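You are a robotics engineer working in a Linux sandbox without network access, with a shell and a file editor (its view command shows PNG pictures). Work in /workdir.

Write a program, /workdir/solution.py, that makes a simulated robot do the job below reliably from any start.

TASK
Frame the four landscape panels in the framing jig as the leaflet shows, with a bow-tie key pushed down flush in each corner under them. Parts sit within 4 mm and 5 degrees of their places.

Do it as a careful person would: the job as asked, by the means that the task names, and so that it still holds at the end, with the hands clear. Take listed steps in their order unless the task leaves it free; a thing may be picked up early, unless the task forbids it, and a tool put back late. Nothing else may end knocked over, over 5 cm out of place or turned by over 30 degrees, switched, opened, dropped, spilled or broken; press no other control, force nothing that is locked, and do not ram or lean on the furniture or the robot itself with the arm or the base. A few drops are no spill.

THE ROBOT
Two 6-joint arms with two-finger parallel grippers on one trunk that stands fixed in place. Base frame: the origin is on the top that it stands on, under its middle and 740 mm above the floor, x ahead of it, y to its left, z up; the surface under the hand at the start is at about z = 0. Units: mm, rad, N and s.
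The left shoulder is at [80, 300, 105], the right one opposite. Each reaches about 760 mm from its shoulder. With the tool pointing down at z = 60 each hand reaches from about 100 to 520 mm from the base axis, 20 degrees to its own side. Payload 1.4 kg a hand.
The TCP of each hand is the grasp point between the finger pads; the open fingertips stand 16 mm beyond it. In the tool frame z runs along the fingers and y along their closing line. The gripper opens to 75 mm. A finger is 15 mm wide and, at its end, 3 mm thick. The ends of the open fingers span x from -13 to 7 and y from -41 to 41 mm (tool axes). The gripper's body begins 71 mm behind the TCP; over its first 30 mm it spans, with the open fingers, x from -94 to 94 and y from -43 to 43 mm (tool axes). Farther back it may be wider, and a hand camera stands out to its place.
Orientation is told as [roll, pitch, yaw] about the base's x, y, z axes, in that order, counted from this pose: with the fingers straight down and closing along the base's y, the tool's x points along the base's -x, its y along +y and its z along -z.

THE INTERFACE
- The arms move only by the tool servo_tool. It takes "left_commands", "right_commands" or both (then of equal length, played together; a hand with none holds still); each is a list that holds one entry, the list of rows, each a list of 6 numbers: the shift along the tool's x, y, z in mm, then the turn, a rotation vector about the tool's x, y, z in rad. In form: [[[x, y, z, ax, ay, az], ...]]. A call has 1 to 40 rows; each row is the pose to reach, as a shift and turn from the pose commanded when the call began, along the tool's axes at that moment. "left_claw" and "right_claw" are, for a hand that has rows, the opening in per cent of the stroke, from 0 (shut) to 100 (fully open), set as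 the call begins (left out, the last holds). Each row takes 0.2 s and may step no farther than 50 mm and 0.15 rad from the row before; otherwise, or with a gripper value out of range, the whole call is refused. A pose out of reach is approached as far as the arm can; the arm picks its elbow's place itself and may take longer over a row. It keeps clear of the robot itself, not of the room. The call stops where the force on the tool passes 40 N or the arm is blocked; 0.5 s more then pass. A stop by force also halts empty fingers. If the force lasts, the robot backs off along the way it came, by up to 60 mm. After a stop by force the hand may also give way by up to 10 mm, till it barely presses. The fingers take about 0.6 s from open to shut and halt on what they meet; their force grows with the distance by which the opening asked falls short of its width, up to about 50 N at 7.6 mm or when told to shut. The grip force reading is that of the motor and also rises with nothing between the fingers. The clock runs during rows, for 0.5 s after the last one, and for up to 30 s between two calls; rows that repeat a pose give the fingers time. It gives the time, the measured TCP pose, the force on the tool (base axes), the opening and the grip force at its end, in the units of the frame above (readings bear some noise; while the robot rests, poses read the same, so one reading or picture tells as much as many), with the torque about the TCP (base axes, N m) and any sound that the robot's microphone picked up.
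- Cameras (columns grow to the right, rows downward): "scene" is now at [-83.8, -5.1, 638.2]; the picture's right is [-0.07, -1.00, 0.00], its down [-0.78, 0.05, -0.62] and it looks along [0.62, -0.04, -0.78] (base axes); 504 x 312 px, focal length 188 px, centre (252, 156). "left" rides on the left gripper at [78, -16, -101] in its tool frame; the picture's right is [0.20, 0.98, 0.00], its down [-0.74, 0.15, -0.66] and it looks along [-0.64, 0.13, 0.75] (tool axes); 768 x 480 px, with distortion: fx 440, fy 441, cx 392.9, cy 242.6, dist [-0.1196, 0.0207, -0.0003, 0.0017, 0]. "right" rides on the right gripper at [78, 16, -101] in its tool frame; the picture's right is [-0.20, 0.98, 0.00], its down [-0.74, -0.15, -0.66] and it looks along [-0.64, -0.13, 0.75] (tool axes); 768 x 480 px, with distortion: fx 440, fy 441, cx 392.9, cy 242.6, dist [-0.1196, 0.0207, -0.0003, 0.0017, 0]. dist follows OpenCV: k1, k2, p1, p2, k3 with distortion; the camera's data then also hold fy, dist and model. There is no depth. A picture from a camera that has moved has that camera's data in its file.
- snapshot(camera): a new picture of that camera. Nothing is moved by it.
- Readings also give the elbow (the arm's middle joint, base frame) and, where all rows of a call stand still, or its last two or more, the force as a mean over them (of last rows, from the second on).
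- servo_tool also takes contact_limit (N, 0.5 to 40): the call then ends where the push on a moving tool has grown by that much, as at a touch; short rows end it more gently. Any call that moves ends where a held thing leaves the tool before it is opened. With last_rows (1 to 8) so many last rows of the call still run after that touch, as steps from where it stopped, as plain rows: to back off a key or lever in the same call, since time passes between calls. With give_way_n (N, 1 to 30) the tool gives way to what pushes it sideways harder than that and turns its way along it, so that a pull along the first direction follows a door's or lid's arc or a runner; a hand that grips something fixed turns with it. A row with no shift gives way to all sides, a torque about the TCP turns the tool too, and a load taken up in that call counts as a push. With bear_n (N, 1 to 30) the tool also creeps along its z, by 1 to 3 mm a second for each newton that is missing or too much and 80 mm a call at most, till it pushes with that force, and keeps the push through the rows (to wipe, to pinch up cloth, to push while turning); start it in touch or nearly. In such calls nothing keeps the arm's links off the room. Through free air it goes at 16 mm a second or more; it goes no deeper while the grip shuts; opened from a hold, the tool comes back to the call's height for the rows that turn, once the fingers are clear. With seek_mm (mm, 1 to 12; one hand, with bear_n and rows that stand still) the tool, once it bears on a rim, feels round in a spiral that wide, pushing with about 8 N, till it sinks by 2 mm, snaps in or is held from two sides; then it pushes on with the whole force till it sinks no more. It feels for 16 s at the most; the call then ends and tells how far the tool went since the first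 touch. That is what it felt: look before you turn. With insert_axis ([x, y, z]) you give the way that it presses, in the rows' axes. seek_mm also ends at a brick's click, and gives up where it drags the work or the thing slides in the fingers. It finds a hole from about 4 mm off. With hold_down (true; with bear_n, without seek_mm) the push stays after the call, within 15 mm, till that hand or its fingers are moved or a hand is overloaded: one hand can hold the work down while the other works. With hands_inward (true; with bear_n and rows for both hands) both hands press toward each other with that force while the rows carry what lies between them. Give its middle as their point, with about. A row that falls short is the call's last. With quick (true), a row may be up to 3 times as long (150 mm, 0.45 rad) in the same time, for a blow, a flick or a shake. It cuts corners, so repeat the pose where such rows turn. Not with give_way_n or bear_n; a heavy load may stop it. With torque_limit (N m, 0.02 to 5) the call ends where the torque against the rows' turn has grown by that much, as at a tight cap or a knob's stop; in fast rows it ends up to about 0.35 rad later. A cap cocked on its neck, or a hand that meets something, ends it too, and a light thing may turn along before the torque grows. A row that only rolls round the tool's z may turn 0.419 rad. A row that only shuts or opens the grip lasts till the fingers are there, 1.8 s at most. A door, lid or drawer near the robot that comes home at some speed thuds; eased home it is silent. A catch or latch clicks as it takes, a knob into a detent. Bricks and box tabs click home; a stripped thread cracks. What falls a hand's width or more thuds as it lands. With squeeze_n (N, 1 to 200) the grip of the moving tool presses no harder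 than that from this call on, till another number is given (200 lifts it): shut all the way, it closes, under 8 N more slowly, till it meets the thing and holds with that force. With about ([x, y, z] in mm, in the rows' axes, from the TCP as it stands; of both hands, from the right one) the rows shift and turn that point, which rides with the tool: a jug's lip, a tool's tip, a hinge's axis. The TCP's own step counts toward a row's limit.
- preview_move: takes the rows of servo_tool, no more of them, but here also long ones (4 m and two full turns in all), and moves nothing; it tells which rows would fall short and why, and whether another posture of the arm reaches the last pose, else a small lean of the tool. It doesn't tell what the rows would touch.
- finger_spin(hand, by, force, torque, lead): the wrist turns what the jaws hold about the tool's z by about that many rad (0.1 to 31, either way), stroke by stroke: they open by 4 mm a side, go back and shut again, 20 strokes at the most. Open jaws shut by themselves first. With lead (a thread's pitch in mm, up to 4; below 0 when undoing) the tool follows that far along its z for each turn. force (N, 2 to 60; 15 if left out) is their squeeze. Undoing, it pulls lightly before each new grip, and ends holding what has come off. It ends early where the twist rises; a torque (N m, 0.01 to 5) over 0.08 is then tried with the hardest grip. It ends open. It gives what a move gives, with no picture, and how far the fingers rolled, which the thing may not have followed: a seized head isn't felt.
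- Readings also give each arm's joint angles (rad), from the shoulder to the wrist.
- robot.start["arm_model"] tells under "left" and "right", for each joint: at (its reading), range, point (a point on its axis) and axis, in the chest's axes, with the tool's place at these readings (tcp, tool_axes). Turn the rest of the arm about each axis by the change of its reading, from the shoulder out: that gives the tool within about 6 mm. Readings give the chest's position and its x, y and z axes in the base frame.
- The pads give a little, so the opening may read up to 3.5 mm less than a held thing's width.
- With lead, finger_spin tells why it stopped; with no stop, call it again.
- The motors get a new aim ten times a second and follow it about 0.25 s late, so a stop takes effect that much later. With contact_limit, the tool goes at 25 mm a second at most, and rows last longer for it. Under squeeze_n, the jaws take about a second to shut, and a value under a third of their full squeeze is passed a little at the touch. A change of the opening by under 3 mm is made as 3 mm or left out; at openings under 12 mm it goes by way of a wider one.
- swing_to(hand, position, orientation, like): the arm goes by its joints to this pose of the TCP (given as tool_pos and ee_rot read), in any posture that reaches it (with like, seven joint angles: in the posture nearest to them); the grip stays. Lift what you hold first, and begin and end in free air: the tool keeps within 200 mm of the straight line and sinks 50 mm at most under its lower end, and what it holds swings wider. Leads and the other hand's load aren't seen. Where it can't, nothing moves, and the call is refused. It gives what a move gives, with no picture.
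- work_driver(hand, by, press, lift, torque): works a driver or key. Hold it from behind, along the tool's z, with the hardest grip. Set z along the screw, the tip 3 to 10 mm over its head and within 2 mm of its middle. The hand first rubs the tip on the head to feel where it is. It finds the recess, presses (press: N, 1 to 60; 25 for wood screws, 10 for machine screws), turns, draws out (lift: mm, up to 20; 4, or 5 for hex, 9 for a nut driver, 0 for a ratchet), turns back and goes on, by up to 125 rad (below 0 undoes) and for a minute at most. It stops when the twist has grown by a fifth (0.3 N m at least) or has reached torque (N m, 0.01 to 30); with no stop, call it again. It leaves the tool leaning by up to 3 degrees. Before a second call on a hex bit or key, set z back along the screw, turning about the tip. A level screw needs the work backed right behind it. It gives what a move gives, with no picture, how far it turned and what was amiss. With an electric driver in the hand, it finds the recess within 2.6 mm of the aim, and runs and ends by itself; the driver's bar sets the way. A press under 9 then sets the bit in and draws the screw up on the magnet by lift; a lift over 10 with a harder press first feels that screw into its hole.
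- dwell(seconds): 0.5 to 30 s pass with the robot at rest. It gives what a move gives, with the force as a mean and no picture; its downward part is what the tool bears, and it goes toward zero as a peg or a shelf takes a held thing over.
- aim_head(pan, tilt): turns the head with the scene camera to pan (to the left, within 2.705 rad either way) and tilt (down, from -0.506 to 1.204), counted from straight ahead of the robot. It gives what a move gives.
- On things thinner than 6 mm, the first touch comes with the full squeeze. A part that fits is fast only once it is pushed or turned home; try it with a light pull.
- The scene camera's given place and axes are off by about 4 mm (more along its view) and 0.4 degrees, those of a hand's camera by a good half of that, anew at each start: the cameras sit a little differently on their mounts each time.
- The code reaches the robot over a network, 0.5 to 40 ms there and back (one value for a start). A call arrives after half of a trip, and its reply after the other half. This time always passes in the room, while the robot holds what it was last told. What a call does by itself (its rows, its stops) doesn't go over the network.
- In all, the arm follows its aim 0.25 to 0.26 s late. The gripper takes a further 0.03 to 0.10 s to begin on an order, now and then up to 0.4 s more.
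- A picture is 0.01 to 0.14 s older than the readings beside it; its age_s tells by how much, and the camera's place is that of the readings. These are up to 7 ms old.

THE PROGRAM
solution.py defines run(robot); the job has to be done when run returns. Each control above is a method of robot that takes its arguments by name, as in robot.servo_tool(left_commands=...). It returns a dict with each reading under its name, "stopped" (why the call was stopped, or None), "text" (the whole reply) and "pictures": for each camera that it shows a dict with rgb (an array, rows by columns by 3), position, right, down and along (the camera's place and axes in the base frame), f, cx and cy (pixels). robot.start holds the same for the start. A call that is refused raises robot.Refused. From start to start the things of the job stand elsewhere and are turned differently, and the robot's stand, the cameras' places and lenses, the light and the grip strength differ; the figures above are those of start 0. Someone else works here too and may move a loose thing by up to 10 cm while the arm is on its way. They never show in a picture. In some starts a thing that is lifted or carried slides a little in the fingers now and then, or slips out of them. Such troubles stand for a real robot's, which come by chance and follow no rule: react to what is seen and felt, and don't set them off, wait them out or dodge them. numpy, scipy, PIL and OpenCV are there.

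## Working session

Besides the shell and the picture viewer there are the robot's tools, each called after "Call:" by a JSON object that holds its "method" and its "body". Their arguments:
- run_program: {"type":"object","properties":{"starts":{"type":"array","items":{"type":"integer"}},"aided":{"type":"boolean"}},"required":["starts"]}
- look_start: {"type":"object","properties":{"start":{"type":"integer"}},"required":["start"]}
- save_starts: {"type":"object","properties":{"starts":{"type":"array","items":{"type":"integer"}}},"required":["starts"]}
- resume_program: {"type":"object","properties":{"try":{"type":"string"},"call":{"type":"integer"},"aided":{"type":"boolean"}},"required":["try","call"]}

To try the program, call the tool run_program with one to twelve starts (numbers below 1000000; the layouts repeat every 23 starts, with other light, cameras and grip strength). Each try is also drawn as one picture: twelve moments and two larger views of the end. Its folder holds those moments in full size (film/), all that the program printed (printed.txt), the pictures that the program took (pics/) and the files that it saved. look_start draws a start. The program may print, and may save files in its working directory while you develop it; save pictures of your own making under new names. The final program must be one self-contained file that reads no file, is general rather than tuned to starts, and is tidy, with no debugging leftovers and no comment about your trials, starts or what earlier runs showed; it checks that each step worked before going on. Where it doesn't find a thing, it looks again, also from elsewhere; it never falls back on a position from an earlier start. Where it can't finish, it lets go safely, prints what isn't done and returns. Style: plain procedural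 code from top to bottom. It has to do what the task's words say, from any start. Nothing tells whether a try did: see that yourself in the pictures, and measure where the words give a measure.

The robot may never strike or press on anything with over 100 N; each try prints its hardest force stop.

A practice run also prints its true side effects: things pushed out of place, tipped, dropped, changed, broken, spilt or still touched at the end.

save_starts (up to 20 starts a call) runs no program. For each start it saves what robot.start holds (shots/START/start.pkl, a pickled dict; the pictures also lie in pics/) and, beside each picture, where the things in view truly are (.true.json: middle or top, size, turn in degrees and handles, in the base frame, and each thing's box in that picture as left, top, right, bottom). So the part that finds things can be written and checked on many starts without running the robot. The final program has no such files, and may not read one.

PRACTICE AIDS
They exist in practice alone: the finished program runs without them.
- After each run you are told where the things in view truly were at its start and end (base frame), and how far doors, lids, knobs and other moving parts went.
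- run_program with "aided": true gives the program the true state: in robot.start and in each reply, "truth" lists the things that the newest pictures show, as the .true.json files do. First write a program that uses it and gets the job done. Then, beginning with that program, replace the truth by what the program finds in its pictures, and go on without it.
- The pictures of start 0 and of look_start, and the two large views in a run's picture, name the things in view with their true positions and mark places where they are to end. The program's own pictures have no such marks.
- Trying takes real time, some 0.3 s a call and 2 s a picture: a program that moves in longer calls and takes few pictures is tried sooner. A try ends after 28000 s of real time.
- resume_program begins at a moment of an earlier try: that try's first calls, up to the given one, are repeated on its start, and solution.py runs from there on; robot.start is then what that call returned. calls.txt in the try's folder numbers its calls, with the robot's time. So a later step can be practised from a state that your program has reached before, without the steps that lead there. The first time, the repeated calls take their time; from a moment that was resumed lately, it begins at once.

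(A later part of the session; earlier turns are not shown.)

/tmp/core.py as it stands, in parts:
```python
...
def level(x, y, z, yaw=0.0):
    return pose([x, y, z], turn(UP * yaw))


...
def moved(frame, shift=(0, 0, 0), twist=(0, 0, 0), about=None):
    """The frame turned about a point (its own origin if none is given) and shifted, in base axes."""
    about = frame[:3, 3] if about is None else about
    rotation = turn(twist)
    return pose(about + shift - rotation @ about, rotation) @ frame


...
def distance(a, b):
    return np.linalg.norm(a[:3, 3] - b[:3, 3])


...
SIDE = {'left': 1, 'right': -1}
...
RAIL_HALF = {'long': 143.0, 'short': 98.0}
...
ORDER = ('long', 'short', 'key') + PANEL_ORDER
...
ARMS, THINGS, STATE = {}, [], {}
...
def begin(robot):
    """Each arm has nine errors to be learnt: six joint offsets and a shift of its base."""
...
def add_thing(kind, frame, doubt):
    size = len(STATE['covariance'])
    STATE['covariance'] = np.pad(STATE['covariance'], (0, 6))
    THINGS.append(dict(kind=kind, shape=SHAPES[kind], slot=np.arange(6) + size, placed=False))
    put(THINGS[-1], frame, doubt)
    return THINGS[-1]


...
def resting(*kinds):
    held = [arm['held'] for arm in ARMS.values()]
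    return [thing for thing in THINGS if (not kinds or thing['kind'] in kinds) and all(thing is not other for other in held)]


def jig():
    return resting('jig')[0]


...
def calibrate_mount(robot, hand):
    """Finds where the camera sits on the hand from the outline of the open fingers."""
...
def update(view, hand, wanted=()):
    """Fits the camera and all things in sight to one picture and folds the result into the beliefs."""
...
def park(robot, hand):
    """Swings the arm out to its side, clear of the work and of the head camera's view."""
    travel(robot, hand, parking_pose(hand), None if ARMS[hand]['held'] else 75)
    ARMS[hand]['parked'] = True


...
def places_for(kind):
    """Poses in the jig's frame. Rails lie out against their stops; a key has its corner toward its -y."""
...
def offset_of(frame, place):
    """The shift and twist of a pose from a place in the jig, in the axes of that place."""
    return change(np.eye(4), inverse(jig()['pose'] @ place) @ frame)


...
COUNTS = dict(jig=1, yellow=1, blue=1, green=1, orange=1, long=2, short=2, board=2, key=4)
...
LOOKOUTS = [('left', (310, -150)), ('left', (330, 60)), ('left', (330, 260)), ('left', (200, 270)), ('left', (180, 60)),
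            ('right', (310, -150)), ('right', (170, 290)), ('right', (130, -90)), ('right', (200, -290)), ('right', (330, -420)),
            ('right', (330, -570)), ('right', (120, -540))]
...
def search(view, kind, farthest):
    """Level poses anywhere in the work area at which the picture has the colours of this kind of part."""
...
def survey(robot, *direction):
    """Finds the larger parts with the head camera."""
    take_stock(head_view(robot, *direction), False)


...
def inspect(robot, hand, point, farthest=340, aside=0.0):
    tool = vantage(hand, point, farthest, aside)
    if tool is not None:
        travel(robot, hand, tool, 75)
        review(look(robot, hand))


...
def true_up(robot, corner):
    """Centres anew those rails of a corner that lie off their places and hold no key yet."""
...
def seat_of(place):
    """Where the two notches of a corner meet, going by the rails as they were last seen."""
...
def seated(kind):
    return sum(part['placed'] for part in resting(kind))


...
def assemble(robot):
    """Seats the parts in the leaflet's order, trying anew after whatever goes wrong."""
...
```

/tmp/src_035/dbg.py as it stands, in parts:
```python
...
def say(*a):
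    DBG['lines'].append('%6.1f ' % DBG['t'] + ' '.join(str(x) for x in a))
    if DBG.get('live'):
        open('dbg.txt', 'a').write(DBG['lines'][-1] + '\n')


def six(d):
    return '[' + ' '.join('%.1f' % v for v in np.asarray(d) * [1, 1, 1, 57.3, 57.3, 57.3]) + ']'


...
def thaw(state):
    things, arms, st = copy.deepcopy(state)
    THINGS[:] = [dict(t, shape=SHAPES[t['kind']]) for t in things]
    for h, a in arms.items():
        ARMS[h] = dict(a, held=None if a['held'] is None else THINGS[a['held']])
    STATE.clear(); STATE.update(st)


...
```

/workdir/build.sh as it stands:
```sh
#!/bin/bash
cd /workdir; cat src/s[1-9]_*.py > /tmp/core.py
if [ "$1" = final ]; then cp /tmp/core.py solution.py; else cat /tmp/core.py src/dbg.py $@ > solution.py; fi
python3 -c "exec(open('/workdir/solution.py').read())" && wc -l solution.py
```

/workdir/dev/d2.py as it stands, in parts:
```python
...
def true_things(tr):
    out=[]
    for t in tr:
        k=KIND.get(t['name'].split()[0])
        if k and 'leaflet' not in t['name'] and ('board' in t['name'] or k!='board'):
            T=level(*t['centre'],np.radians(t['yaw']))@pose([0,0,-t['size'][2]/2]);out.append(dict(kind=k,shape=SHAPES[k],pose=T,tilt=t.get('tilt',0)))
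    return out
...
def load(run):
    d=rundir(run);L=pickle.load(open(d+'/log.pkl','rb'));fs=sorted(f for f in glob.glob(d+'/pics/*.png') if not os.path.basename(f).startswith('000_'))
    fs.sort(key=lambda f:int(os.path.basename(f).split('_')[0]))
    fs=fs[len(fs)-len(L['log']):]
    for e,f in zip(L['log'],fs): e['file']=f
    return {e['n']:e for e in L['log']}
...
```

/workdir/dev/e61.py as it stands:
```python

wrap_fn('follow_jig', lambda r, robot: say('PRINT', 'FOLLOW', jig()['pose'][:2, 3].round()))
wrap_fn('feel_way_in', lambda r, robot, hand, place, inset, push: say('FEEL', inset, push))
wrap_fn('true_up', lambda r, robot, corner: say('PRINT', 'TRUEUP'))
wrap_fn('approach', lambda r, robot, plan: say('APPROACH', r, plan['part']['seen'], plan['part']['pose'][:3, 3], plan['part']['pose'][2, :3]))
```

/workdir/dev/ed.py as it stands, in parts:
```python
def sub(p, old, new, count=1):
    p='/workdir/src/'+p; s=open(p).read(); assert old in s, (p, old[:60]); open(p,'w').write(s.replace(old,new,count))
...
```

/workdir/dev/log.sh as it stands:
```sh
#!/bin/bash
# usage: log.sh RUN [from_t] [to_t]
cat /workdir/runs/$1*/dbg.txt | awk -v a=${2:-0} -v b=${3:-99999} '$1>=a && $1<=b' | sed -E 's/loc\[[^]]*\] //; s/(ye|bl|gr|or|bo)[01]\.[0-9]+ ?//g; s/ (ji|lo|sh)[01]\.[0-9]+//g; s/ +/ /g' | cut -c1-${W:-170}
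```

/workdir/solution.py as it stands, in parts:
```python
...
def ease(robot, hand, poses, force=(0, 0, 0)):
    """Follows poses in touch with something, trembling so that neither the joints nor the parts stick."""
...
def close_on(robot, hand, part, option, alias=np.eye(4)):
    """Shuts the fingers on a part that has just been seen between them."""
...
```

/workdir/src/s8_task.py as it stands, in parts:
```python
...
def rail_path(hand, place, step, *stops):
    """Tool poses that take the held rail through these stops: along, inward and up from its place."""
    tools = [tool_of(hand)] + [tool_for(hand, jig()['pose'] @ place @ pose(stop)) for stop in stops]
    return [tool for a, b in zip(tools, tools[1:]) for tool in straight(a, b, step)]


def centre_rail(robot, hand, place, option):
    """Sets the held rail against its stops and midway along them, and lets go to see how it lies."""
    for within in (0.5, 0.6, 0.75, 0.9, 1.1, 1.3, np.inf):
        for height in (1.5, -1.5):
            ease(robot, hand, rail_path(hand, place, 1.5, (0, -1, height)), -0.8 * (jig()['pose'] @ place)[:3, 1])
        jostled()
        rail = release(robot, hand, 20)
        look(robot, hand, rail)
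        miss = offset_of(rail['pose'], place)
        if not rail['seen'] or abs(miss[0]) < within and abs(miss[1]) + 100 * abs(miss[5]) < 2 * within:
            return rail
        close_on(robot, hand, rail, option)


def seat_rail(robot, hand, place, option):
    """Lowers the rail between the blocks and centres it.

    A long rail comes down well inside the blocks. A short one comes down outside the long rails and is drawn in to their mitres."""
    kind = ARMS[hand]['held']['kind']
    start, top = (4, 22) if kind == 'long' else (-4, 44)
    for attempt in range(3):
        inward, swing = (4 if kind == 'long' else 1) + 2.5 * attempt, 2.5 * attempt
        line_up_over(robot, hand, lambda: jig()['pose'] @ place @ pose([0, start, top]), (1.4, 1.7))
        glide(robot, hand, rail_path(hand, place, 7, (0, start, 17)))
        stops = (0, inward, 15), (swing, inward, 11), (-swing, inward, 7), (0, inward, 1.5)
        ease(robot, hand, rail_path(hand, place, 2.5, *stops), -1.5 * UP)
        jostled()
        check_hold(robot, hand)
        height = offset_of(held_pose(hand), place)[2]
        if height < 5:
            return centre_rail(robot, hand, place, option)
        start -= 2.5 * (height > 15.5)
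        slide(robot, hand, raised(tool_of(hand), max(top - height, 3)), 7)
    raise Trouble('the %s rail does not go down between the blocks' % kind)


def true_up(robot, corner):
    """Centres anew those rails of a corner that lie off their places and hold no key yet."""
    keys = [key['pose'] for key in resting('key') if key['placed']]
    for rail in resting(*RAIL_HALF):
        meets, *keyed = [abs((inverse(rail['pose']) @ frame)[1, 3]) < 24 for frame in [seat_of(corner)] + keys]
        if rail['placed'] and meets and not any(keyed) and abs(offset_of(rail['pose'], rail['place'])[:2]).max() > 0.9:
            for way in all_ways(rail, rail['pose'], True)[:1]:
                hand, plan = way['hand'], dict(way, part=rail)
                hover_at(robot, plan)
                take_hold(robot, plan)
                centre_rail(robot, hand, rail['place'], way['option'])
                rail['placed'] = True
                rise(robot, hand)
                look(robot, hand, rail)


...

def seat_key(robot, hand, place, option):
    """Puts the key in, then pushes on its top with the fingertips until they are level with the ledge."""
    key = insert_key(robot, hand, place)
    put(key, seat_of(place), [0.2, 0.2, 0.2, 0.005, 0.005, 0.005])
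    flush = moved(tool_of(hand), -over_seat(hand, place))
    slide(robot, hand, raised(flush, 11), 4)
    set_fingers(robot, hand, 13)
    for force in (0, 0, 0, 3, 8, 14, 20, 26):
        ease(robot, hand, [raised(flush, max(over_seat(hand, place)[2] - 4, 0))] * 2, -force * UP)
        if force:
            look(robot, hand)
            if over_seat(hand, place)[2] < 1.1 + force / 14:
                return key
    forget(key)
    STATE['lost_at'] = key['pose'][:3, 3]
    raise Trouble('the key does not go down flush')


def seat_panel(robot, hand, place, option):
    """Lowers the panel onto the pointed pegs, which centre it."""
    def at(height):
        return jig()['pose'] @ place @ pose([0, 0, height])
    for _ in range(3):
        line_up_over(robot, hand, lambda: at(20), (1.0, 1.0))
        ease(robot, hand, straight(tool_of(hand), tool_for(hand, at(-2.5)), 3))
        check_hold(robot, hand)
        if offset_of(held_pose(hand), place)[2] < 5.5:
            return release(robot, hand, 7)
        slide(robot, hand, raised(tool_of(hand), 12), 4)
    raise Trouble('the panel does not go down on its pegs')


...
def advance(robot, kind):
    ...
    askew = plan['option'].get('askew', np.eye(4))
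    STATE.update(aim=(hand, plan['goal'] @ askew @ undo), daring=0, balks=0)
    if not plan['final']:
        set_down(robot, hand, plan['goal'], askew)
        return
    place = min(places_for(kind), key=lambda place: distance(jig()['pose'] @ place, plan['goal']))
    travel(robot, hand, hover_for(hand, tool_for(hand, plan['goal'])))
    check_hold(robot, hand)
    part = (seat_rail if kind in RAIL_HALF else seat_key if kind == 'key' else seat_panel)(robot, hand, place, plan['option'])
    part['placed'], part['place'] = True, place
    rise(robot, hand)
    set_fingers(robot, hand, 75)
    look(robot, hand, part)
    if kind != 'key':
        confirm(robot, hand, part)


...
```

```bash
cd /workdir && cat > dev/e62.py <<'E'

LIMIT, WATCHDOG = 1000, 1100


def experiment(robot):
    begin(robot)
    for hand in SIDE:
        park(robot, hand)
        calibrate_mount(robot, hand)
    j = add_thing('jig', level(315, -100, 0, -np.pi / 2), [2, 2, 0.05, 0.0005, 0.0005, 0.005])
    j.update(merit=1, seen=False)
    for kind in RAIL_HALF:
        for place in places_for(kind):
            rail = add_thing(kind, jig()['pose'] @ place, [2, 2, 0.3, 0.005, 0.005, 0.01])
            rail.update(placed=True, place=place, merit=1, seen=False)
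    for spot in ((248, -213), (382, -213)):
        place = min(places_for('key'), key=lambda p: np.linalg.norm((jig()['pose'] @ p)[:2, 3] - spot))
        key = add_thing('key', seat_of(place), [2, 2, 0.2, 0.005, 0.005, 0.02])
        key.update(placed=True, place=place, merit=1, seen=False)
    survey(robot)
    for hand, spot in LOOKOUTS:
        inspect(robot, hand, spot)
    inspect(robot, 'left', np.array([350., 0]), 280)
    STATE['surveyed'] = True
    say('THINGS', ' '.join('%s%s' % (t['kind'][:2], t['pose'][:3, 3].round()) for t in THINGS))
    for rail in resting(*RAIL_HALF):
        say('RAIL', rail['kind'], six(offset_of(rail['pose'], rail['place'])))
    if distance(jig()['pose'], level(315, -100, 0, 0)) > 20:
        return
    STATE['misfit'] = min(places_for('key'), key=lambda p: np.linalg.norm((jig()['pose'] @ p)[:2, 3] - (382, 12)))
    assemble(robot)
    for hand in SIDE:
        park(robot, hand)
    print('The end', unfinished())


def unfinished():
    return [kind for kind in ORDER[:3] if seated(kind) < COUNTS[kind]]
E
./build.sh dev/e61.py dev/e62.py; grep -n "^LOOKOUTS" -A3 src/*.py; grep -n "def vantage" -A12 src/s*.py | head -20
```

```text
2420 solution.py
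src/s6_find.py:7:LOOKOUTS = [('left', (310, -150)), ('left', (330, 60)), ('left', (330, 260)), ('left', (200, 270)), ('left', (180, 60)),
src/s6_find.py-8-            ('right', (310, -150)), ('right', (170, 290)), ('right', (130, -90)), ('right', (200, -290)), ('right', (330, -420)),
src/s6_find.py-9-            ('right', (330, -570)), ('right', (120, -540))]
src/s6_find.py-10-
src/s4_move.py:308:def vantage(hand, point, farthest=340, aside=0.0):
src/s4_move.py-309-    """A tool pose from which the hand's camera looks down on a point, as steeply as the reach allows."""
src/s4_move.py-310-    point, points = np.r_[point[:2], 10], hand_points(75)
src/s4_move.py-311-    offset = point - arm_base(hand)
src/s4_move.py-312-    turns = (aside, aside + 0.5, aside - 0.5, aside + 1, aside - 1)
src/s4_move.py-313-    for yaw, far, pitch in itertools.product(turns, range(farthest, 150, -30), np.arange(0.7, -0.45, -0.1)):
src/s4_move.py-314-        tool = tool_pose([0, 0, 0], np.arctan2(offset[1], offset[0]) + yaw, pitch)
src/s4_move.py-315-        camera = tool @ camera_mount(hand)
src/s4_move.py-316-        tool = moved(tool, point - apply(camera, [0, -0.1 * far, far]))
src/s4_move.py-317-        if (reserve(hand, tool, 75) > 0.12 and apply(tool, points)[:, 2].min() > CLEAR_HEIGHT - 8
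src/s4_move.py-318-                and (wrist_of(tool) - arm_base(hand))[:2] @ offset[:2] > 120 * np.hypot(*offset[:2])
src/s4_move.py-319-                and clearance(np.r_[KEEP_OUT], apply(tool, points)) > 15):
src/s4_move.py-320-            return tool
```

Call:
{"method": "resume_program", "body": {"try": "035_start105", "call": 343, "aided": true}}

```text
start 105: the program ran to its end; ended at 1040 s after 179 calls; force stops 0; side effects: none; picture: runs/038_start105/film.png
truly, at the start (base frame, mm): framing jig middle [315.0, -100.0, 13.0], turned -90.0 degrees; long frame rail middle [315.0, 116.0, 27.0], turned 0.0 degrees; short frame rail middle [433.0, 270.0, 27.0], turned 90.0 degrees; bow-tie key middle [153.0, 33.0, 7.0], turned -27.0 degrees; bow-tie key middle [154.0, 301.0, 13.0], turned 136.0 degrees; long frame rail middle [295.0, -322.0, 27.0], turned 178.0 degrees; short frame rail middle [409.0, -479.0, 27.0], turned 88.0 degrees; bow-tie key middle [286.0, -594.0, 7.0], turned 7.0 degrees; bow-tie key middle [152.0, -554.0, 16.0], turned -151.0 degrees; green landscape panel middle [326.0, -467.0, 21.0], turned 175.0 degrees; yellow landscape panel middle [267.0, 260.0, 21.0], turned -1.0 degrees; orange landscape panel middle [243.0, -465.0, 21.0], turned 179.0 degrees; blue landscape panel middle [350.0, 260.0, 21.0], turned 3.0 degrees; moulding board middle [315.0, 230.0, 5.0], turned -90.0 degrees; picture board middle [292.0, -436.0, 5.0], turned -92.0 degrees; framing leaflet middle [606.0, -234.0, 133.0], turned -84.0 degrees
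truly, at the end (base frame, mm): framing jig middle [315.0, -100.0, 13.0], turned -90.0 degrees; long frame rail middle [390.0, -99.0, 32.0], turned 90.0 degrees; short frame rail middle [316.0, 20.0, 32.0], turned 180.0 degrees; bow-tie key middle [383.0, 13.0, 24.0], turned 135.0 degrees; long frame rail middle [242.0, -100.0, 32.0], turned -90.0 degrees; short frame rail middle [315.0, -219.0, 32.0], turned 0.0 degrees; bow-tie key middle [249.0, 12.0, 24.0], turned -132.0 degrees; green landscape panel middle [326.0, -467.0, 21.0], turned 175.0 degrees; yellow landscape panel middle [267.0, 260.0, 21.0], turned -1.0 degrees; orange landscape panel middle [243.0, -465.0, 21.0], turned 179.0 degrees; blue landscape panel middle [350.0, 260.0, 21.0], turned 3.0 degrees; picture board middle [292.0, -436.0, 5.0], turned -92.0 degrees
The end []
sim 1040 s, real 794 s, calls 179
```

```bash
cd /workdir; W=190 dev/log.sh 038_start105 700 1100 | grep -v "ease\|TEXT" | grep -v "look [0-9]* [lr] *$" | head -80
```

```text
 704.2 look 19 r ke0.87
 710.3 look 21 r ke0.81
 713.4 look 23 r ke0.78
 737.4 THINGS ji[ 316. -100. -0.] lo[244. -98. 14.] lo[ 391. -101. 13.] sh[ 315. -219. 14.] sh[316. 19. 14.] ke[ 247. -213. 17.] ke[ 383. -213. 17.] gr[ 328. -469. 8.] ye[267. 261. 9.] or[ 2
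 737.4 RAIL long [-1.9 2.6 0.2 0.1 0.0 -0.3]
 737.4 RAIL long [-0.9 0.2 -0.1 0.2 -0.0 0.2]
 737.4 RAIL short [-0.6 1.0 0.1 0.1 0.1 -0.3]
 737.4 RAIL short [0.7 0.5 0.2 0.2 -0.0 -0.1]
 737.4 PRINT TRUEUP
 737.4 PLAN key [137. -15.] right final [249. 13.] pitch 17 cost 1.0 open 42
 755.0 look 37 r ke0.91
 755.0 APPROACH True True [135.42 -16.26 4.12] [-0.01 0.6 0.8 ]
 761.4 look 41 r ke0.88
 764.1 look 43 r ke0.90
 770.4 look 47 r ke0.79
 773.6 look 50 r | held 0.73
 773.6 picked w 22.6 grip err [-0.1 -0.4 -0.5 -0.3 -0.0 0.0]
 783.4 look 53 r | held 0.74 off[-1.2 0.9 49.0 0.4 -0.2 -0.1]
 789.5 look 56 r | held 0.53 off[-2.7 2.1 19.5 11.5 6.6 0.1] TRUE[-3.5 1.7 19.9 t166 y1]
 797.5 FEEL 3 1.5
 799.6 look 59 r | held 0.61 off[0.2 -0.1 9.5 -0.4 -1.0 0.2] TRUE[-0.0 -0.5 8.9 t179 y0]
 802.7 look 61 r | held 0.58 off[0.2 -0.1 9.0 -0.1 -0.1 0.0] TRUE[-0.0 -0.5 8.9 t179 y0]
 805.9 look 63 r | held 0.57 off[0.2 -0.1 8.9 0.0 -0.2 -0.0] TRUE[-0.0 -0.5 8.9 t179 y0]
 825.9 look 78 r TRUE[-0.0 -0.5 -0.1 t180 y0] | off[-0.1 0.1 -0.0 0.0 0.0 -0.0]
 825.9 DONE key 3 call 78
 825.9 PLAN key [156. 303.] left relay [160. 25.] pitch 54 cost 11.3 open 47.84000945289911
 838.5 look 81 l ke0.82
 838.5 APPROACH True True [157.59 300.6 8.36] [-0.47 -0.36 0.81]
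 844.9 look 85 l ke0.92
 849.0 look 88 l ke0.83
 852.4 look 91 l | held 0.12
 852.4 picked w 25.6 grip err [-0.2 0.3 0.6 0.3 -0.1 0.1]
 855.2 look 93 l | held 0.16
 862.5 look 98 l ke0.76
 862.5 DONE key 3 call 98
 862.5 PLAN key [157. 23.] right final [383. 13.] pitch 26 cost 0.3 open 42
 880.1 look 101 r ke0.85
 880.1 APPROACH True True [156.93 22.84 0.9 ] [-0. -0. 1.]
 886.8 look 105 r ke0.84
 893.2 look 109 r ke0.85
 896.3 look 112 r | held 0.65
 896.3 picked w 22.6 grip err [-0.1 -0.0 0.2 -0.0 0.0 0.0]
 898.5 look 114 r | held 0.70 off[0.0 -3.1 46.8 0.3 0.1 -0.3]
 907.1 look 118 r | held 0.68 off[2.3 1.6 20.7 11.5 -6.3 0.1] TRUE[0.0 -0.5 19.9 t13 y-1]
 915.0 FEEL 3 1.5
 917.1 look 121 r | held 0.58 off[0.1 -5.1 15.6 -1.2 -0.0 -0.0] TRUE[-1.4 -6.1 14.9 t2 y-0]
 920.3 look 123 r | held 0.57 off[-0.1 -4.3 15.6 -0.9 -0.1 0.1] TRUE[-1.4 -6.1 14.9 t1 y-0]
 927.6 look 127 r | held 0.66 off[3.6 2.8 19.4 11.7 -6.3 0.0] TRUE[1.4 0.9 18.9 t13 y-1]
 935.6 FEEL 3.5 0.7
 937.7 look 130 r | held 0.59 off[0.6 0.3 14.4 -0.4 0.0 -0.3] TRUE[-1.4 -0.5 14.9 t1 y-1]
 940.9 look 132 r | held 0.52 off[0.7 0.3 14.3 -0.1 -0.3 -0.3] TRUE[-1.4 -0.5 14.9 t1 y-0]
 945.4 look 135 r | held 0.65 off[2.2 2.0 21.0 11.3 -6.3 -0.1] TRUE[0.0 -0.5 19.9 t12 y-1]
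 953.3 FEEL 2.5 1.5
 955.5 look 138 r | held 0.50 off[-0.1 1.4 15.0 0.2 -0.2 -0.1] TRUE[-1.4 -0.5 14.9 t0 y-0]
 958.6 look 140 r | held 0.59 off[0.6 1.5 14.8 0.2 0.1 -0.3] TRUE[-1.4 -0.5 14.9 t0 y-1]
 965.8 look 144 r | held 0.69 off[3.2 1.4 20.1 11.7 -6.4 -0.0] TRUE[0.7 -1.2 18.9 t13 y-1]
 973.8 FEEL 4 1.5
 975.9 look 147 r | held 0.61 off[-1.9 -3.9 15.8 -1.0 0.0 -0.4] TRUE[-2.8 -6.1 14.9 t2 y-1]
 979.0 look 149 r | held 0.64 off[-1.9 -3.8 15.8 -0.9 0.2 -0.4] TRUE[-2.8 -6.1 14.9 t1 y-1]
 986.2 look 153 r | held 0.66 off[3.1 1.8 18.9 11.7 -6.2 0.0] TRUE[1.4 -0.5 18.9 t13 y-1]
 994.2 FEEL 2 0.7
 996.3 look 156 r | held 0.60 off[0.7 0.5 14.0 -0.1 -0.2 -0.1] TRUE[-1.4 -0.5 14.9 t1 y-1]
 999.5 look 158 r | held 0.63 off[0.8 0.4 14.1 0.0 -0.2 -0.2] TRUE[-1.4 -0.5 13.9 t1 y-1]
1004.1 look 161 r | held 0.69 off[1.2 1.6 18.4 11.6 -6.1 -0.3] TRUE[-0.7 -1.2 16.9 t12 y-1]
1006.8 look 163 r | held 0.68 off[2.4 2.4 21.4 11.5 -6.5 0.0] TRUE[0.7 -1.2 19.9 t12 y-1]
1014.7 FEEL 3 1.5
1016.9 look 166 r | held 0.44 off[0.5 1.6 7.4 0.3 -0.2 0.1] TRUE[0.0 -0.5 6.9 t1 y-0]
1032.6 look 177 r TRUE[0.0 -0.5 -0.1 t0 y-0] | off[-0.2 0.1 -0.0 0.0 0.0 -0.0]
1032.6 DONE key 4 call 177
1040.0 PRINT The end []
1040.0 left errors [-1. 0.26 -0.58 -1. -2.08 0.49] [-7.11 1.76 -1.21]
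1040.0 right errors [ 0.23 0.03 0.33 -0.71 0.69 1.2 ] [-1.7 -1.38 0.03]
```

```bash
cd /workdir && ./build.sh final && python3 - <<'E'
import ast,re,collections
src=open('/workdir/solution.py').read(); tree=ast.parse(src)
used=collections.Counter(n.id for n in ast.walk(tree) if isinstance(n,ast.Name) and isinstance(n.ctx,ast.Load))
top=[]
for n in tree.body:
    if isinstance(n,(ast.FunctionDef,ast.ClassDef)): top.append(n.name)
    elif isinstance(n,ast.Assign): top+=[m.id for t in n.targets for m in ast.walk(t) if isinstance(m,ast.Name)]
    elif isinstance(n,(ast.Import,ast.ImportFrom)): top+=[a.asname or a.name for a in n.names]
print('unused top',[t for t in top if not used[t]], 'dups',[t for t,c in collections.Counter(top).items() if c>1])
import builtins
for f in [n for n in tree.body if isinstance(n,ast.FunctionDef)]:
    st={n.id for n in ast.walk(f) if isinstance(n,ast.Name) and isinstance(n.ctx,ast.Store)}|{a.arg for n in ast.walk(f) if isinstance(n,ast.arguments) for a in n.args+([n.vararg] if n.vararg else [])+([n.kwarg] if n.kwarg else [])}|{n.name for n in ast.walk(f) if isinstance(n,ast.FunctionDef) and n is not f}|{n.name for n in ast.walk(f) if isinstance(n,ast.ExceptHandler) and n.name}
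    ld={n.id for n in ast.walk(f) if isinstance(n,ast.Name) and isinstance(n.ctx,ast.Load)}
    u=st-ld-{'_'}; und={x for x in ld-st-set(top) if not hasattr(builtins,x)}
    if u or und: print(f.name,'unused',u,'undefined',und)
print(max(map(len,src.splitlines())))
E
head -30 solution.py; grep -n "#" solution.py | grep -v "# ----" | head -20
```

```text
2186 solution.py
unused top ['run'] dups []
seat_key unused {'option'} undefined set()
seat_panel unused {'option'} undefined set()
149
"""Frame four landscape panels: rails into the jig, bow-tie keys into the corners, panels onto the pegs.

Parts are found by fitting their known shapes to the pictures. The same fits calibrate the arms and
steer every pick and placement. Units are mm and rad; a pose is a 4 x 4 matrix in the base frame.
"""
import itertools

import numpy as np
from PIL import Image, ImageDraw
from scipy import ndimage
from scipy.spatial import ConvexHull
from scipy.spatial.transform import Rotation

# ---------------------------------------------------------------- poses

UP = np.array([0.0, 0.0, 1.0])
DOWNWARD = np.diag([-1.0, 1.0, -1.0])


def unit(vector):
    return np.asarray(vector) / (np.linalg.norm(vector) + 1e-30)


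def turn(vector):
    angle = np.linalg.norm(vector)
    x, y, z = unit(vector)
    cross = np.array([[0, -z, y], [z, 0, -x], [-y, x, 0]])
    return np.eye(3) + np.sin(angle) * cross + (1 - np.cos(angle)) * cross @ cross


151:PATCHES = {  # place along the panel, half width and colour of each patch of its picture
1970:    stops = np.array([  # rows; place along, outward and up; dip and tip; force along, outward and down
```

```bash
cd /workdir && cat > /tmp/t5.py <<'E'
exec(open('/workdir/dev/d2.py').read())
L={e['n']:e for e in pickle.load(open('/workdir/runs/038_start105/log.pkl','rb'))['log']}
for n in (37,56,59,81,114,118,121,127,135,144,153,163,177):
    thaw(L[n]['state'])
    tt={(t['kind'],round(t['pose'][0,3]/60),round(t['pose'][1,3]/60)):t for t in true_things(L[n]['truth'] or [])}
    s=''
    for r in resting(*RAIL_HALF):
        p=r['pose'][:3,3]
        if p[0]>380 or p[1]>0:
            t=tt.get((r['kind'],round(p[0]/60),round(p[1]/60)))
            s+=' %s est %s rel %s true %s'%(r['kind'],offset_of(r['pose'],r['place'])[:2].round(1),(p-jig()['pose'][:3,3])[:2].round(1),None if t is None else t['pose'][:2,3]-[315,-100])
    print(n,s)
E
timeout 60 python3 /tmp/t5.py
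```

```text
37  long est [-0.9  0.2] rel [74.8 -1.2] true None short est [0.7 0.5] rel [ -0.3 119.5] true [  3. 120.]
56  long est [-1.1  0. ] rel [75.  -1.2] true None short est [-0.9  0.9] rel [  1.1 119.1] true [  3. 120.]
59  long est [-1.1  0. ] rel [75.  -1.2] true None short est [-0.9  0.9] rel [  1.  119.1] true [ -1. 120.]
81  long est [-1.1 -0. ] rel [75.  -1.2] true None short est [-0.   0.5] rel [  0.1 119.5] true [ -1. 120.]
114  long est [-1.3  0.4] rel [74.6 -1.3] true None short est [-0.2  0.7] rel [  0.2 119.3] true [  2. 119.]
118  long est [-1.3  1.4] rel [73.6 -1.3] true [75. -1.] short est [-0.8  0.7] rel [  0.8 119.3] true [  2. 119.]
121  long est [-1.3  1.5] rel [73.5 -1.3] true [75. -1.] short est [-0.8  0.7] rel [  0.9 119.3] true [  3. 120.]
127  long est [-1.3  1.4] rel [73.6 -1.3] true [75. -1.] short est [-1.4  0.6] rel [  1.4 119.4] true [  3. 120.]
135  long est [-1.3  1.2] rel [73.8 -1.3] true [75. -1.] short est [-1.6  0.6] rel [  1.6 119.4] true [  2. 119.]
144  long est [-0.9  1.1] rel [73.9 -0.9] true [75. -1.] short est [-1.8  0.5] rel [  1.8 119.5] true [  2. 119.]
153  long est [-0.6  1.1] rel [73.9 -0.6] true [75. -1.] short est [-1.6  0.3] rel [  1.6 119.7] true [  2. 120.]
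163  long est [-0.5  1. ] rel [74.  -0.5] true [75.  0.] short est [-1.5  0.7] rel [  1.4 119.3] true [  2. 119.]
177  long est [-0.4  1.1] rel [73.9 -0.3] true [75.  1.] short est [-1.5  0.5] rel [  1.5 119.5] true [  1. 120.]
```

```bash
cd /workdir && python3 - <<'E'
s=open('dev/e62.py').read()
s=s.replace("LIMIT, WATCHDOG = 1000, 1100","LIMIT, WATCHDOG = 560, 640")
s=s.replace("    assemble(robot)\n","""    rail = max(resting('short'), key=lambda r: r['pose'][1, 3])
    rail['pose'] = moved(rail['pose'], [1.9, 0, 0])
    true_up(robot, STATE.pop('misfit'))
    say('RAIL', rail['placed'], six(offset_of(rail['pose'], rail['place'])))
""")
open('dev/e64.py','w').write(s)
E
./build.sh dev/e61.py dev/e64.py
```

```text
2423 solution.py
```

Call:
{"method": "resume_program", "body": {"try": "035_start105", "call": 343, "aided": true}}

```text
start 105: the program ran to its end; ended at 797 s after 71 calls; force stops 0; side effects: none; picture: runs/039_start105/film.png
truly, at the start (base frame, mm): framing jig middle [315.0, -100.0, 13.0], turned -90.0 degrees; long frame rail middle [315.0, 116.0, 27.0], turned 0.0 degrees; short frame rail middle [433.0, 270.0, 27.0], turned 90.0 degrees; bow-tie key middle [153.0, 33.0, 7.0], turned -27.0 degrees; bow-tie key middle [154.0, 301.0, 13.0], turned 136.0 degrees; long frame rail middle [295.0, -322.0, 27.0], turned 178.0 degrees; short frame rail middle [409.0, -479.0, 27.0], turned 88.0 degrees; bow-tie key middle [286.0, -594.0, 7.0], turned 7.0 degrees; bow-tie key middle [152.0, -554.0, 16.0], turned -151.0 degrees; green landscape panel middle [326.0, -467.0, 21.0], turned 175.0 degrees; yellow landscape panel middle [267.0, 260.0, 21.0], turned -1.0 degrees; orange landscape panel middle [243.0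, -465.0, 21.0], turned 179.0 degrees; blue landscape panel middle [350.0, 260.0, 21.0], turned 3.0 degrees; moulding board middle [315.0, 230.0, 5.0], turned -90.0 degrees; picture board middle [292.0, -436.0, 5.0], turned -92.0 degrees; framing leaflet middle [606.0, -234.0, 133.0], turned -84.0 degrees
truly, at the end (base frame, mm): framing jig middle [315.0, -100.0, 13.0], turned -90.0 degrees; long frame rail middle [390.0, -101.0, 32.0], turned 90.0 degrees; short frame rail middle [316.0, 20.0, 32.0], turned 180.0 degrees; bow-tie key middle [154.0, 301.0, 13.0], turned 136.0 degrees; long frame rail middle [242.0, -99.0, 32.0], turned -90.0 degrees; short frame rail middle [315.0, -219.0, 32.0], turned 0.0 degrees; bow-tie key middle [138.0, -19.0, 9.0], turned 32.0 degrees; green landscape panel middle [326.0, -467.0, 21.0], turned 175.0 degrees; yellow landscape panel middle [267.0, 260.0, 21.0], turned -1.0 degrees; orange landscape panel middle [243.0, -465.0, 21.0], turned 179.0 degrees; blue landscape panel middle [350.0, 260.0, 21.0], turned 3.0 degrees; picture board middle [292.0, -436.0, 5.0], turned -92.0 degrees
The end ['key']
sim 797 s, real 248 s, calls 71
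```

```bash
cd /workdir; W=190 dev/log.sh 039_start105 730 1100 | grep -v "TEXT" | head -60; ./build.sh final
```

```text
 739.0 look 34 l 
 739.0 THINGS ji[ 316. -101. -0.] lo[243. -99. 13.] lo[ 390. -102. 14.] sh[ 315. -219. 14.] sh[316. 19. 14.] ke[ 247. -213. 17.] ke[ 383. -213. 17.] gr[ 328. -468. 8.] ye[268. 261. 9.] or[ 2
 739.0 RAIL long [-1.9 2.7 -0.2 0.3 0.1 -0.2]
 739.0 RAIL long [-0.8 0.2 -0.1 0.2 -0.0 0.1]
 739.0 RAIL short [-0.2 2.2 0.3 0.0 0.0 -0.3]
 739.0 RAIL short [0.3 -0.4 0.5 0.2 -0.1 -0.1]
 744.5 look 36 l TRUE[-3.0 0.0 0.4 t0 y0] | off[-2.3 0.2 0.4 0.2 -0.0 0.0]
 751.0 look 40 l TRUE[-3.0 0.0 0.4 t0 y0] | off[-2.3 0.3 0.4 0.3 -0.0 -0.0]
 752.5 look 42 l TRUE[-3.0 0.0 0.4 t0 y0] | off[-2.4 0.3 0.4 0.3 -0.0 -0.0]
 756.1 ease [-1.0 0.5 1.3 0.3 0.2 -0.1] aim [0.0 -1.0 1.5 0.0 0.0 0.0] F [ 1. 0.5 -0.5]
 758.5 ease [-1.3 0.3 1.3 0.4 0.4 -0.1] aim [-0.0 -1.0 -1.5 0.0 0.0 -0.0] F [ 1.9 -1.7 1.4]
 759.8 look 47 l TRUE[-2.0 0.0 0.4 t0 y0] | off[-1.3 0.6 0.0 0.8 0.1 -0.0]
 763.4 ease [-0.4 -1.2 0.1 0.2 -0.1 0.2] aim [0.0 -1.0 1.5 0.0 0.0 -0.0] F [-4.1 2.8 -2.4]
 765.5 ease [0.1 0.2 -0.5 0.3 -0.0 0.1] aim [0.0 -1.0 -1.5 0.0 0.0 -0.0] F [0.1 0.6 0.2]
 766.9 look 52 l TRUE[-2.0 0.0 0.4 t0 y0] | off[-1.3 0.6 -0.1 0.8 0.1 -0.0]
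 770.6 ease [-1.6 -0.0 -0.1 0.2 0.4 0.2] aim [0.0 -1.0 1.5 0.0 0.0 -0.0] F [ 1.1 -2.4 0.2]
 772.7 ease [-1.6 -0.1 -0.3 0.2 0.4 0.2] aim [0.0 -1.0 -1.5 0.0 -0.0 -0.0] F [ 3.4 -4. 2. ]
 774.1 look 57 l TRUE[-1.0 0.0 0.4 t0 y0] | off[-1.1 0.4 -0.1 0.8 0.2 -0.0]
 777.9 ease [-1.2 -0.2 0.2 0.2 0.2 0.2] aim [0.0 -1.0 1.5 0.0 -0.0 -0.0] F [ 0. -0.2 -0.1]
 780.0 ease [-1.5 -0.3 -0.6 0.2 0.3 0.2] aim [0.0 -1.0 -1.5 0.0 0.0 -0.0] F [ 0.6 -2.7 2.2]
 781.4 look 62 l TRUE[-1.0 0.0 0.4 t0 y0] | off[-1.3 0.3 -0.2 0.9 0.2 -0.0]
 785.0 ease [0.0 -0.0 -0.1 0.1 -0.2 0.2] aim [0.0 -1.0 1.5 -0.0 -0.0 0.0] F [ 1.6 -2.1 -0.1]
 787.1 ease [-0.2 -0.1 -0.3 0.2 -0.1 0.3] aim [0.0 -1.0 -1.5 0.0 -0.0 0.0] F [-0.2 -0.7 0.8]
 788.5 look 67 l TRUE[-1.0 0.0 0.4 t0 y0] | off[-0.2 -0.1 -0.3 0.2 -0.1 0.3]
 789.8 look 69 l TRUE[-1.0 0.0 0.4 t0 y0] | off[-0.9 0.3 0.1 0.8 0.2 -0.0]
 789.8 PRINT TRUEUP
 789.8 RAIL True [-0.9 0.3 0.1 0.8 0.2 -0.0]
 797.2 PRINT The end ['key']
 797.2 left errors [-0.56 0.39 -0.56 -1. -1.74 0.78] [-7.61 2.32 -1.4 ]
 797.2 right errors [ 0.25 0.19 -0.3 -0.43 0.45 1.2 ] [-3.06 -0.16 -2.36]
2186 solution.py
```

```bash
cd /workdir && python3 - <<'E'
import glob,re,numpy as np
pairs=[];n=0
for f in glob.glob('runs/03[34]_*/dbg.txt'):
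    kind=None;seq=[];prev=''
    for l in open(f):
        m=re.search(r'PLAN (\w+)',l)
        if m: kind=m.group(1);seq=[]
        if kind in('long','short') and ' look ' in l and '| off[' in l and ' ease ' in prev:
            v=float(re.search(r'\| off\[(\S+)',l).group(1))
            if seq: pairs.append((len(seq),seq[-1],v))
            seq.append(v)
        if 'TEXT' not in l: prev=l
p=np.array(pairs);p=p[(abs(p[:,1:])<4).all(1)]
for name,q in(('all',p),('second',p[p[:,0]==1]),('later',p[p[:,0]>1])):
    print(name,len(q),'slope %.2f'%((q[:,1]@q[:,2])/(q[:,1]@q[:,1])),'rms %.2f %.2f'%(np.sqrt((q[:,1]**2).mean()),np.sqrt((q[:,2]**2).mean())))
E
```

```text
all 174 slope 0.78 rms 1.09 1.03
second 68 slope 0.74 rms 1.03 0.98
later 106 slope 0.80 rms 1.12 1.06
```

```bash
cd /workdir && python3 - <<'E'
exec(open('/workdir/dev/ed.py').read())
sub('s8_task.py','''    for within in (0.5, 0.6, 0.75, 0.9, 1.1, 1.3, np.inf):
        for height in (1.5, -1.5):
            ease(robot, hand, rail_path(hand, place, 1.5, (0, -1, height))''','''    along = 0
    for within in (0.5, 0.6, 0.75, 0.9, 1.1, 1.3, np.inf):
        for height in (1.5, -1.5):
            ease(robot, hand, rail_path(hand, place, 1.5, (along, -1, height))''')
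sub('s8_task.py','''            return rail
        close_on(robot, hand, rail, option)
''','''            return rail
        along = np.clip(along - 0.6 * miss[0], -1.8, 1.8)
        close_on(robot, hand, rail, option)
''')
sub('s8_task.py','def seat_key(robot, hand, place, option):','def seat_key(robot, hand, place):')
sub('s8_task.py','def seat_panel(robot, hand, place, option):','def seat_panel(robot, hand, place):')
sub('s8_task.py','def seat_rail(robot, hand, place, option):','def seat_rail(robot, hand, place):')
sub('s8_task.py','def centre_rail(robot, hand, place, option):','def centre_rail(robot, hand, place):')
sub('s8_task.py',"close_on(robot, hand, rail, option)","close_on(robot, hand, rail, rail['option'])")
sub('s8_task.py',"return centre_rail(robot, hand, place, option)","return centre_rail(robot, hand, place)")
sub('s8_task.py',"centre_rail(robot, hand, rail['place'], way['option'])","centre_rail(robot, hand, rail['place'])")
sub('s8_task.py',"else seat_panel)(robot, hand, place, plan['option'])","else seat_panel)(robot, hand, place)")
E
./build.sh final && cp solution.py /tmp/solution_040.py && cp -r src /tmp/src_040 && sed -n '/^def centre_rail/,/^def seat_of/p' solution.py && grep -n "\['option'\] *[,=]" solution.py | head -20; grep -n "seat_rail\|seat_key\|seat_panel\|centre_rail" solution.py
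```

```text
2188 solution.py
def centre_rail(robot, hand, place):
    """Sets the held rail against its stops and midway along them, and lets go to see how it lies."""
    along = 0
    for within in (0.5, 0.6, 0.75, 0.9, 1.1, 1.3, np.inf):
        for height in (1.5, -1.5):
            ease(robot, hand, rail_path(hand, place, 1.5, (along, -1, height)), -0.8 * (jig()['pose'] @ place)[:3, 1])
        jostled()
        rail = release(robot, hand, 20)
        look(robot, hand, rail)
        miss = offset_of(rail['pose'], place)
        if not rail['seen'] or abs(miss[0]) < within and abs(miss[1]) + 100 * abs(miss[5]) < 2 * within:
            return rail
        along = np.clip(along - 0.6 * miss[0], -1.8, 1.8)
        close_on(robot, hand, rail, rail['option'])


def seat_rail(robot, hand, place):
    """Lowers the rail between the blocks and centres it.

    A long rail comes down well inside the blocks. A short one comes down outside the long rails and is drawn in to their mitres."""
    kind = ARMS[hand]['held']['kind']
    start, top = (4, 22) if kind == 'long' else (-4, 44)
    for attempt in range(3):
        inward, swing = (4 if kind == 'long' else 1) + 2.5 * attempt, 2.5 * attempt
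        line_up_over(robot, hand, lambda: jig()['pose'] @ place @ pose([0, start, top]), (1.4, 1.7))
        glide(robot, hand, rail_path(hand, place, 7, (0, start, 17)))
        stops = (0, inward, 15), (swing, inward, 11), (-swing, inward, 7), (0, inward, 1.5)
        ease(robot, hand, rail_path(hand, place, 2.5, *stops), -1.5 * UP)
        jostled()
        check_hold(robot, hand)
        height = offset_of(held_pose(hand), place)[2]
        if height < 5:
            return centre_rail(robot, hand, place)
        start -= 2.5 * (height > 15.5)
        slide(robot, hand, raised(tool_of(hand), max(top - height, 3)), 7)
    raise Trouble('the %s rail does not go down between the blocks' % kind)


def true_up(robot, corner):
    """Centres anew those rails of a corner that lie off their places and hold no key yet."""
    keys = [key['pose'] for key in resting('key') if key['placed']]
    for rail in resting(*RAIL_HALF):
        meets, *keyed = [abs((inverse(rail['pose']) @ frame)[1, 3]) < 24 for frame in [seat_of(corner)] + keys]
        if rail['placed'] and meets and not any(keyed) and abs(offset_of(rail['pose'], rail['place'])[:2]).max() > 0.9:
            for way in all_ways(rail, rail['pose'], True)[:1]:
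                hand, plan = way['hand'], dict(way, part=rail)
                hover_at(robot, plan)
                take_hold(robot, plan)
                centre_rail(robot, hand, rail['place'])
                rail['placed'] = True
                rise(robot, hand)
                look(robot, hand, rail)


def seat_of(place):
1781:    arm['held'], part['option'], part['placed'] = part, option, False
1859:    option = dict(part['option'], grip=part['grip'])
1900:def centre_rail(robot, hand, place):
1916:def seat_rail(robot, hand, place):
1932:            return centre_rail(robot, hand, place)
1948:                centre_rail(robot, hand, rail['place'])
2015:def seat_key(robot, hand, place):
2033:def seat_panel(robot, hand, place):
2102:    part = (seat_rail if kind in RAIL_HALF else seat_key if kind == 'key' else seat_panel)(robot, hand, place)
```

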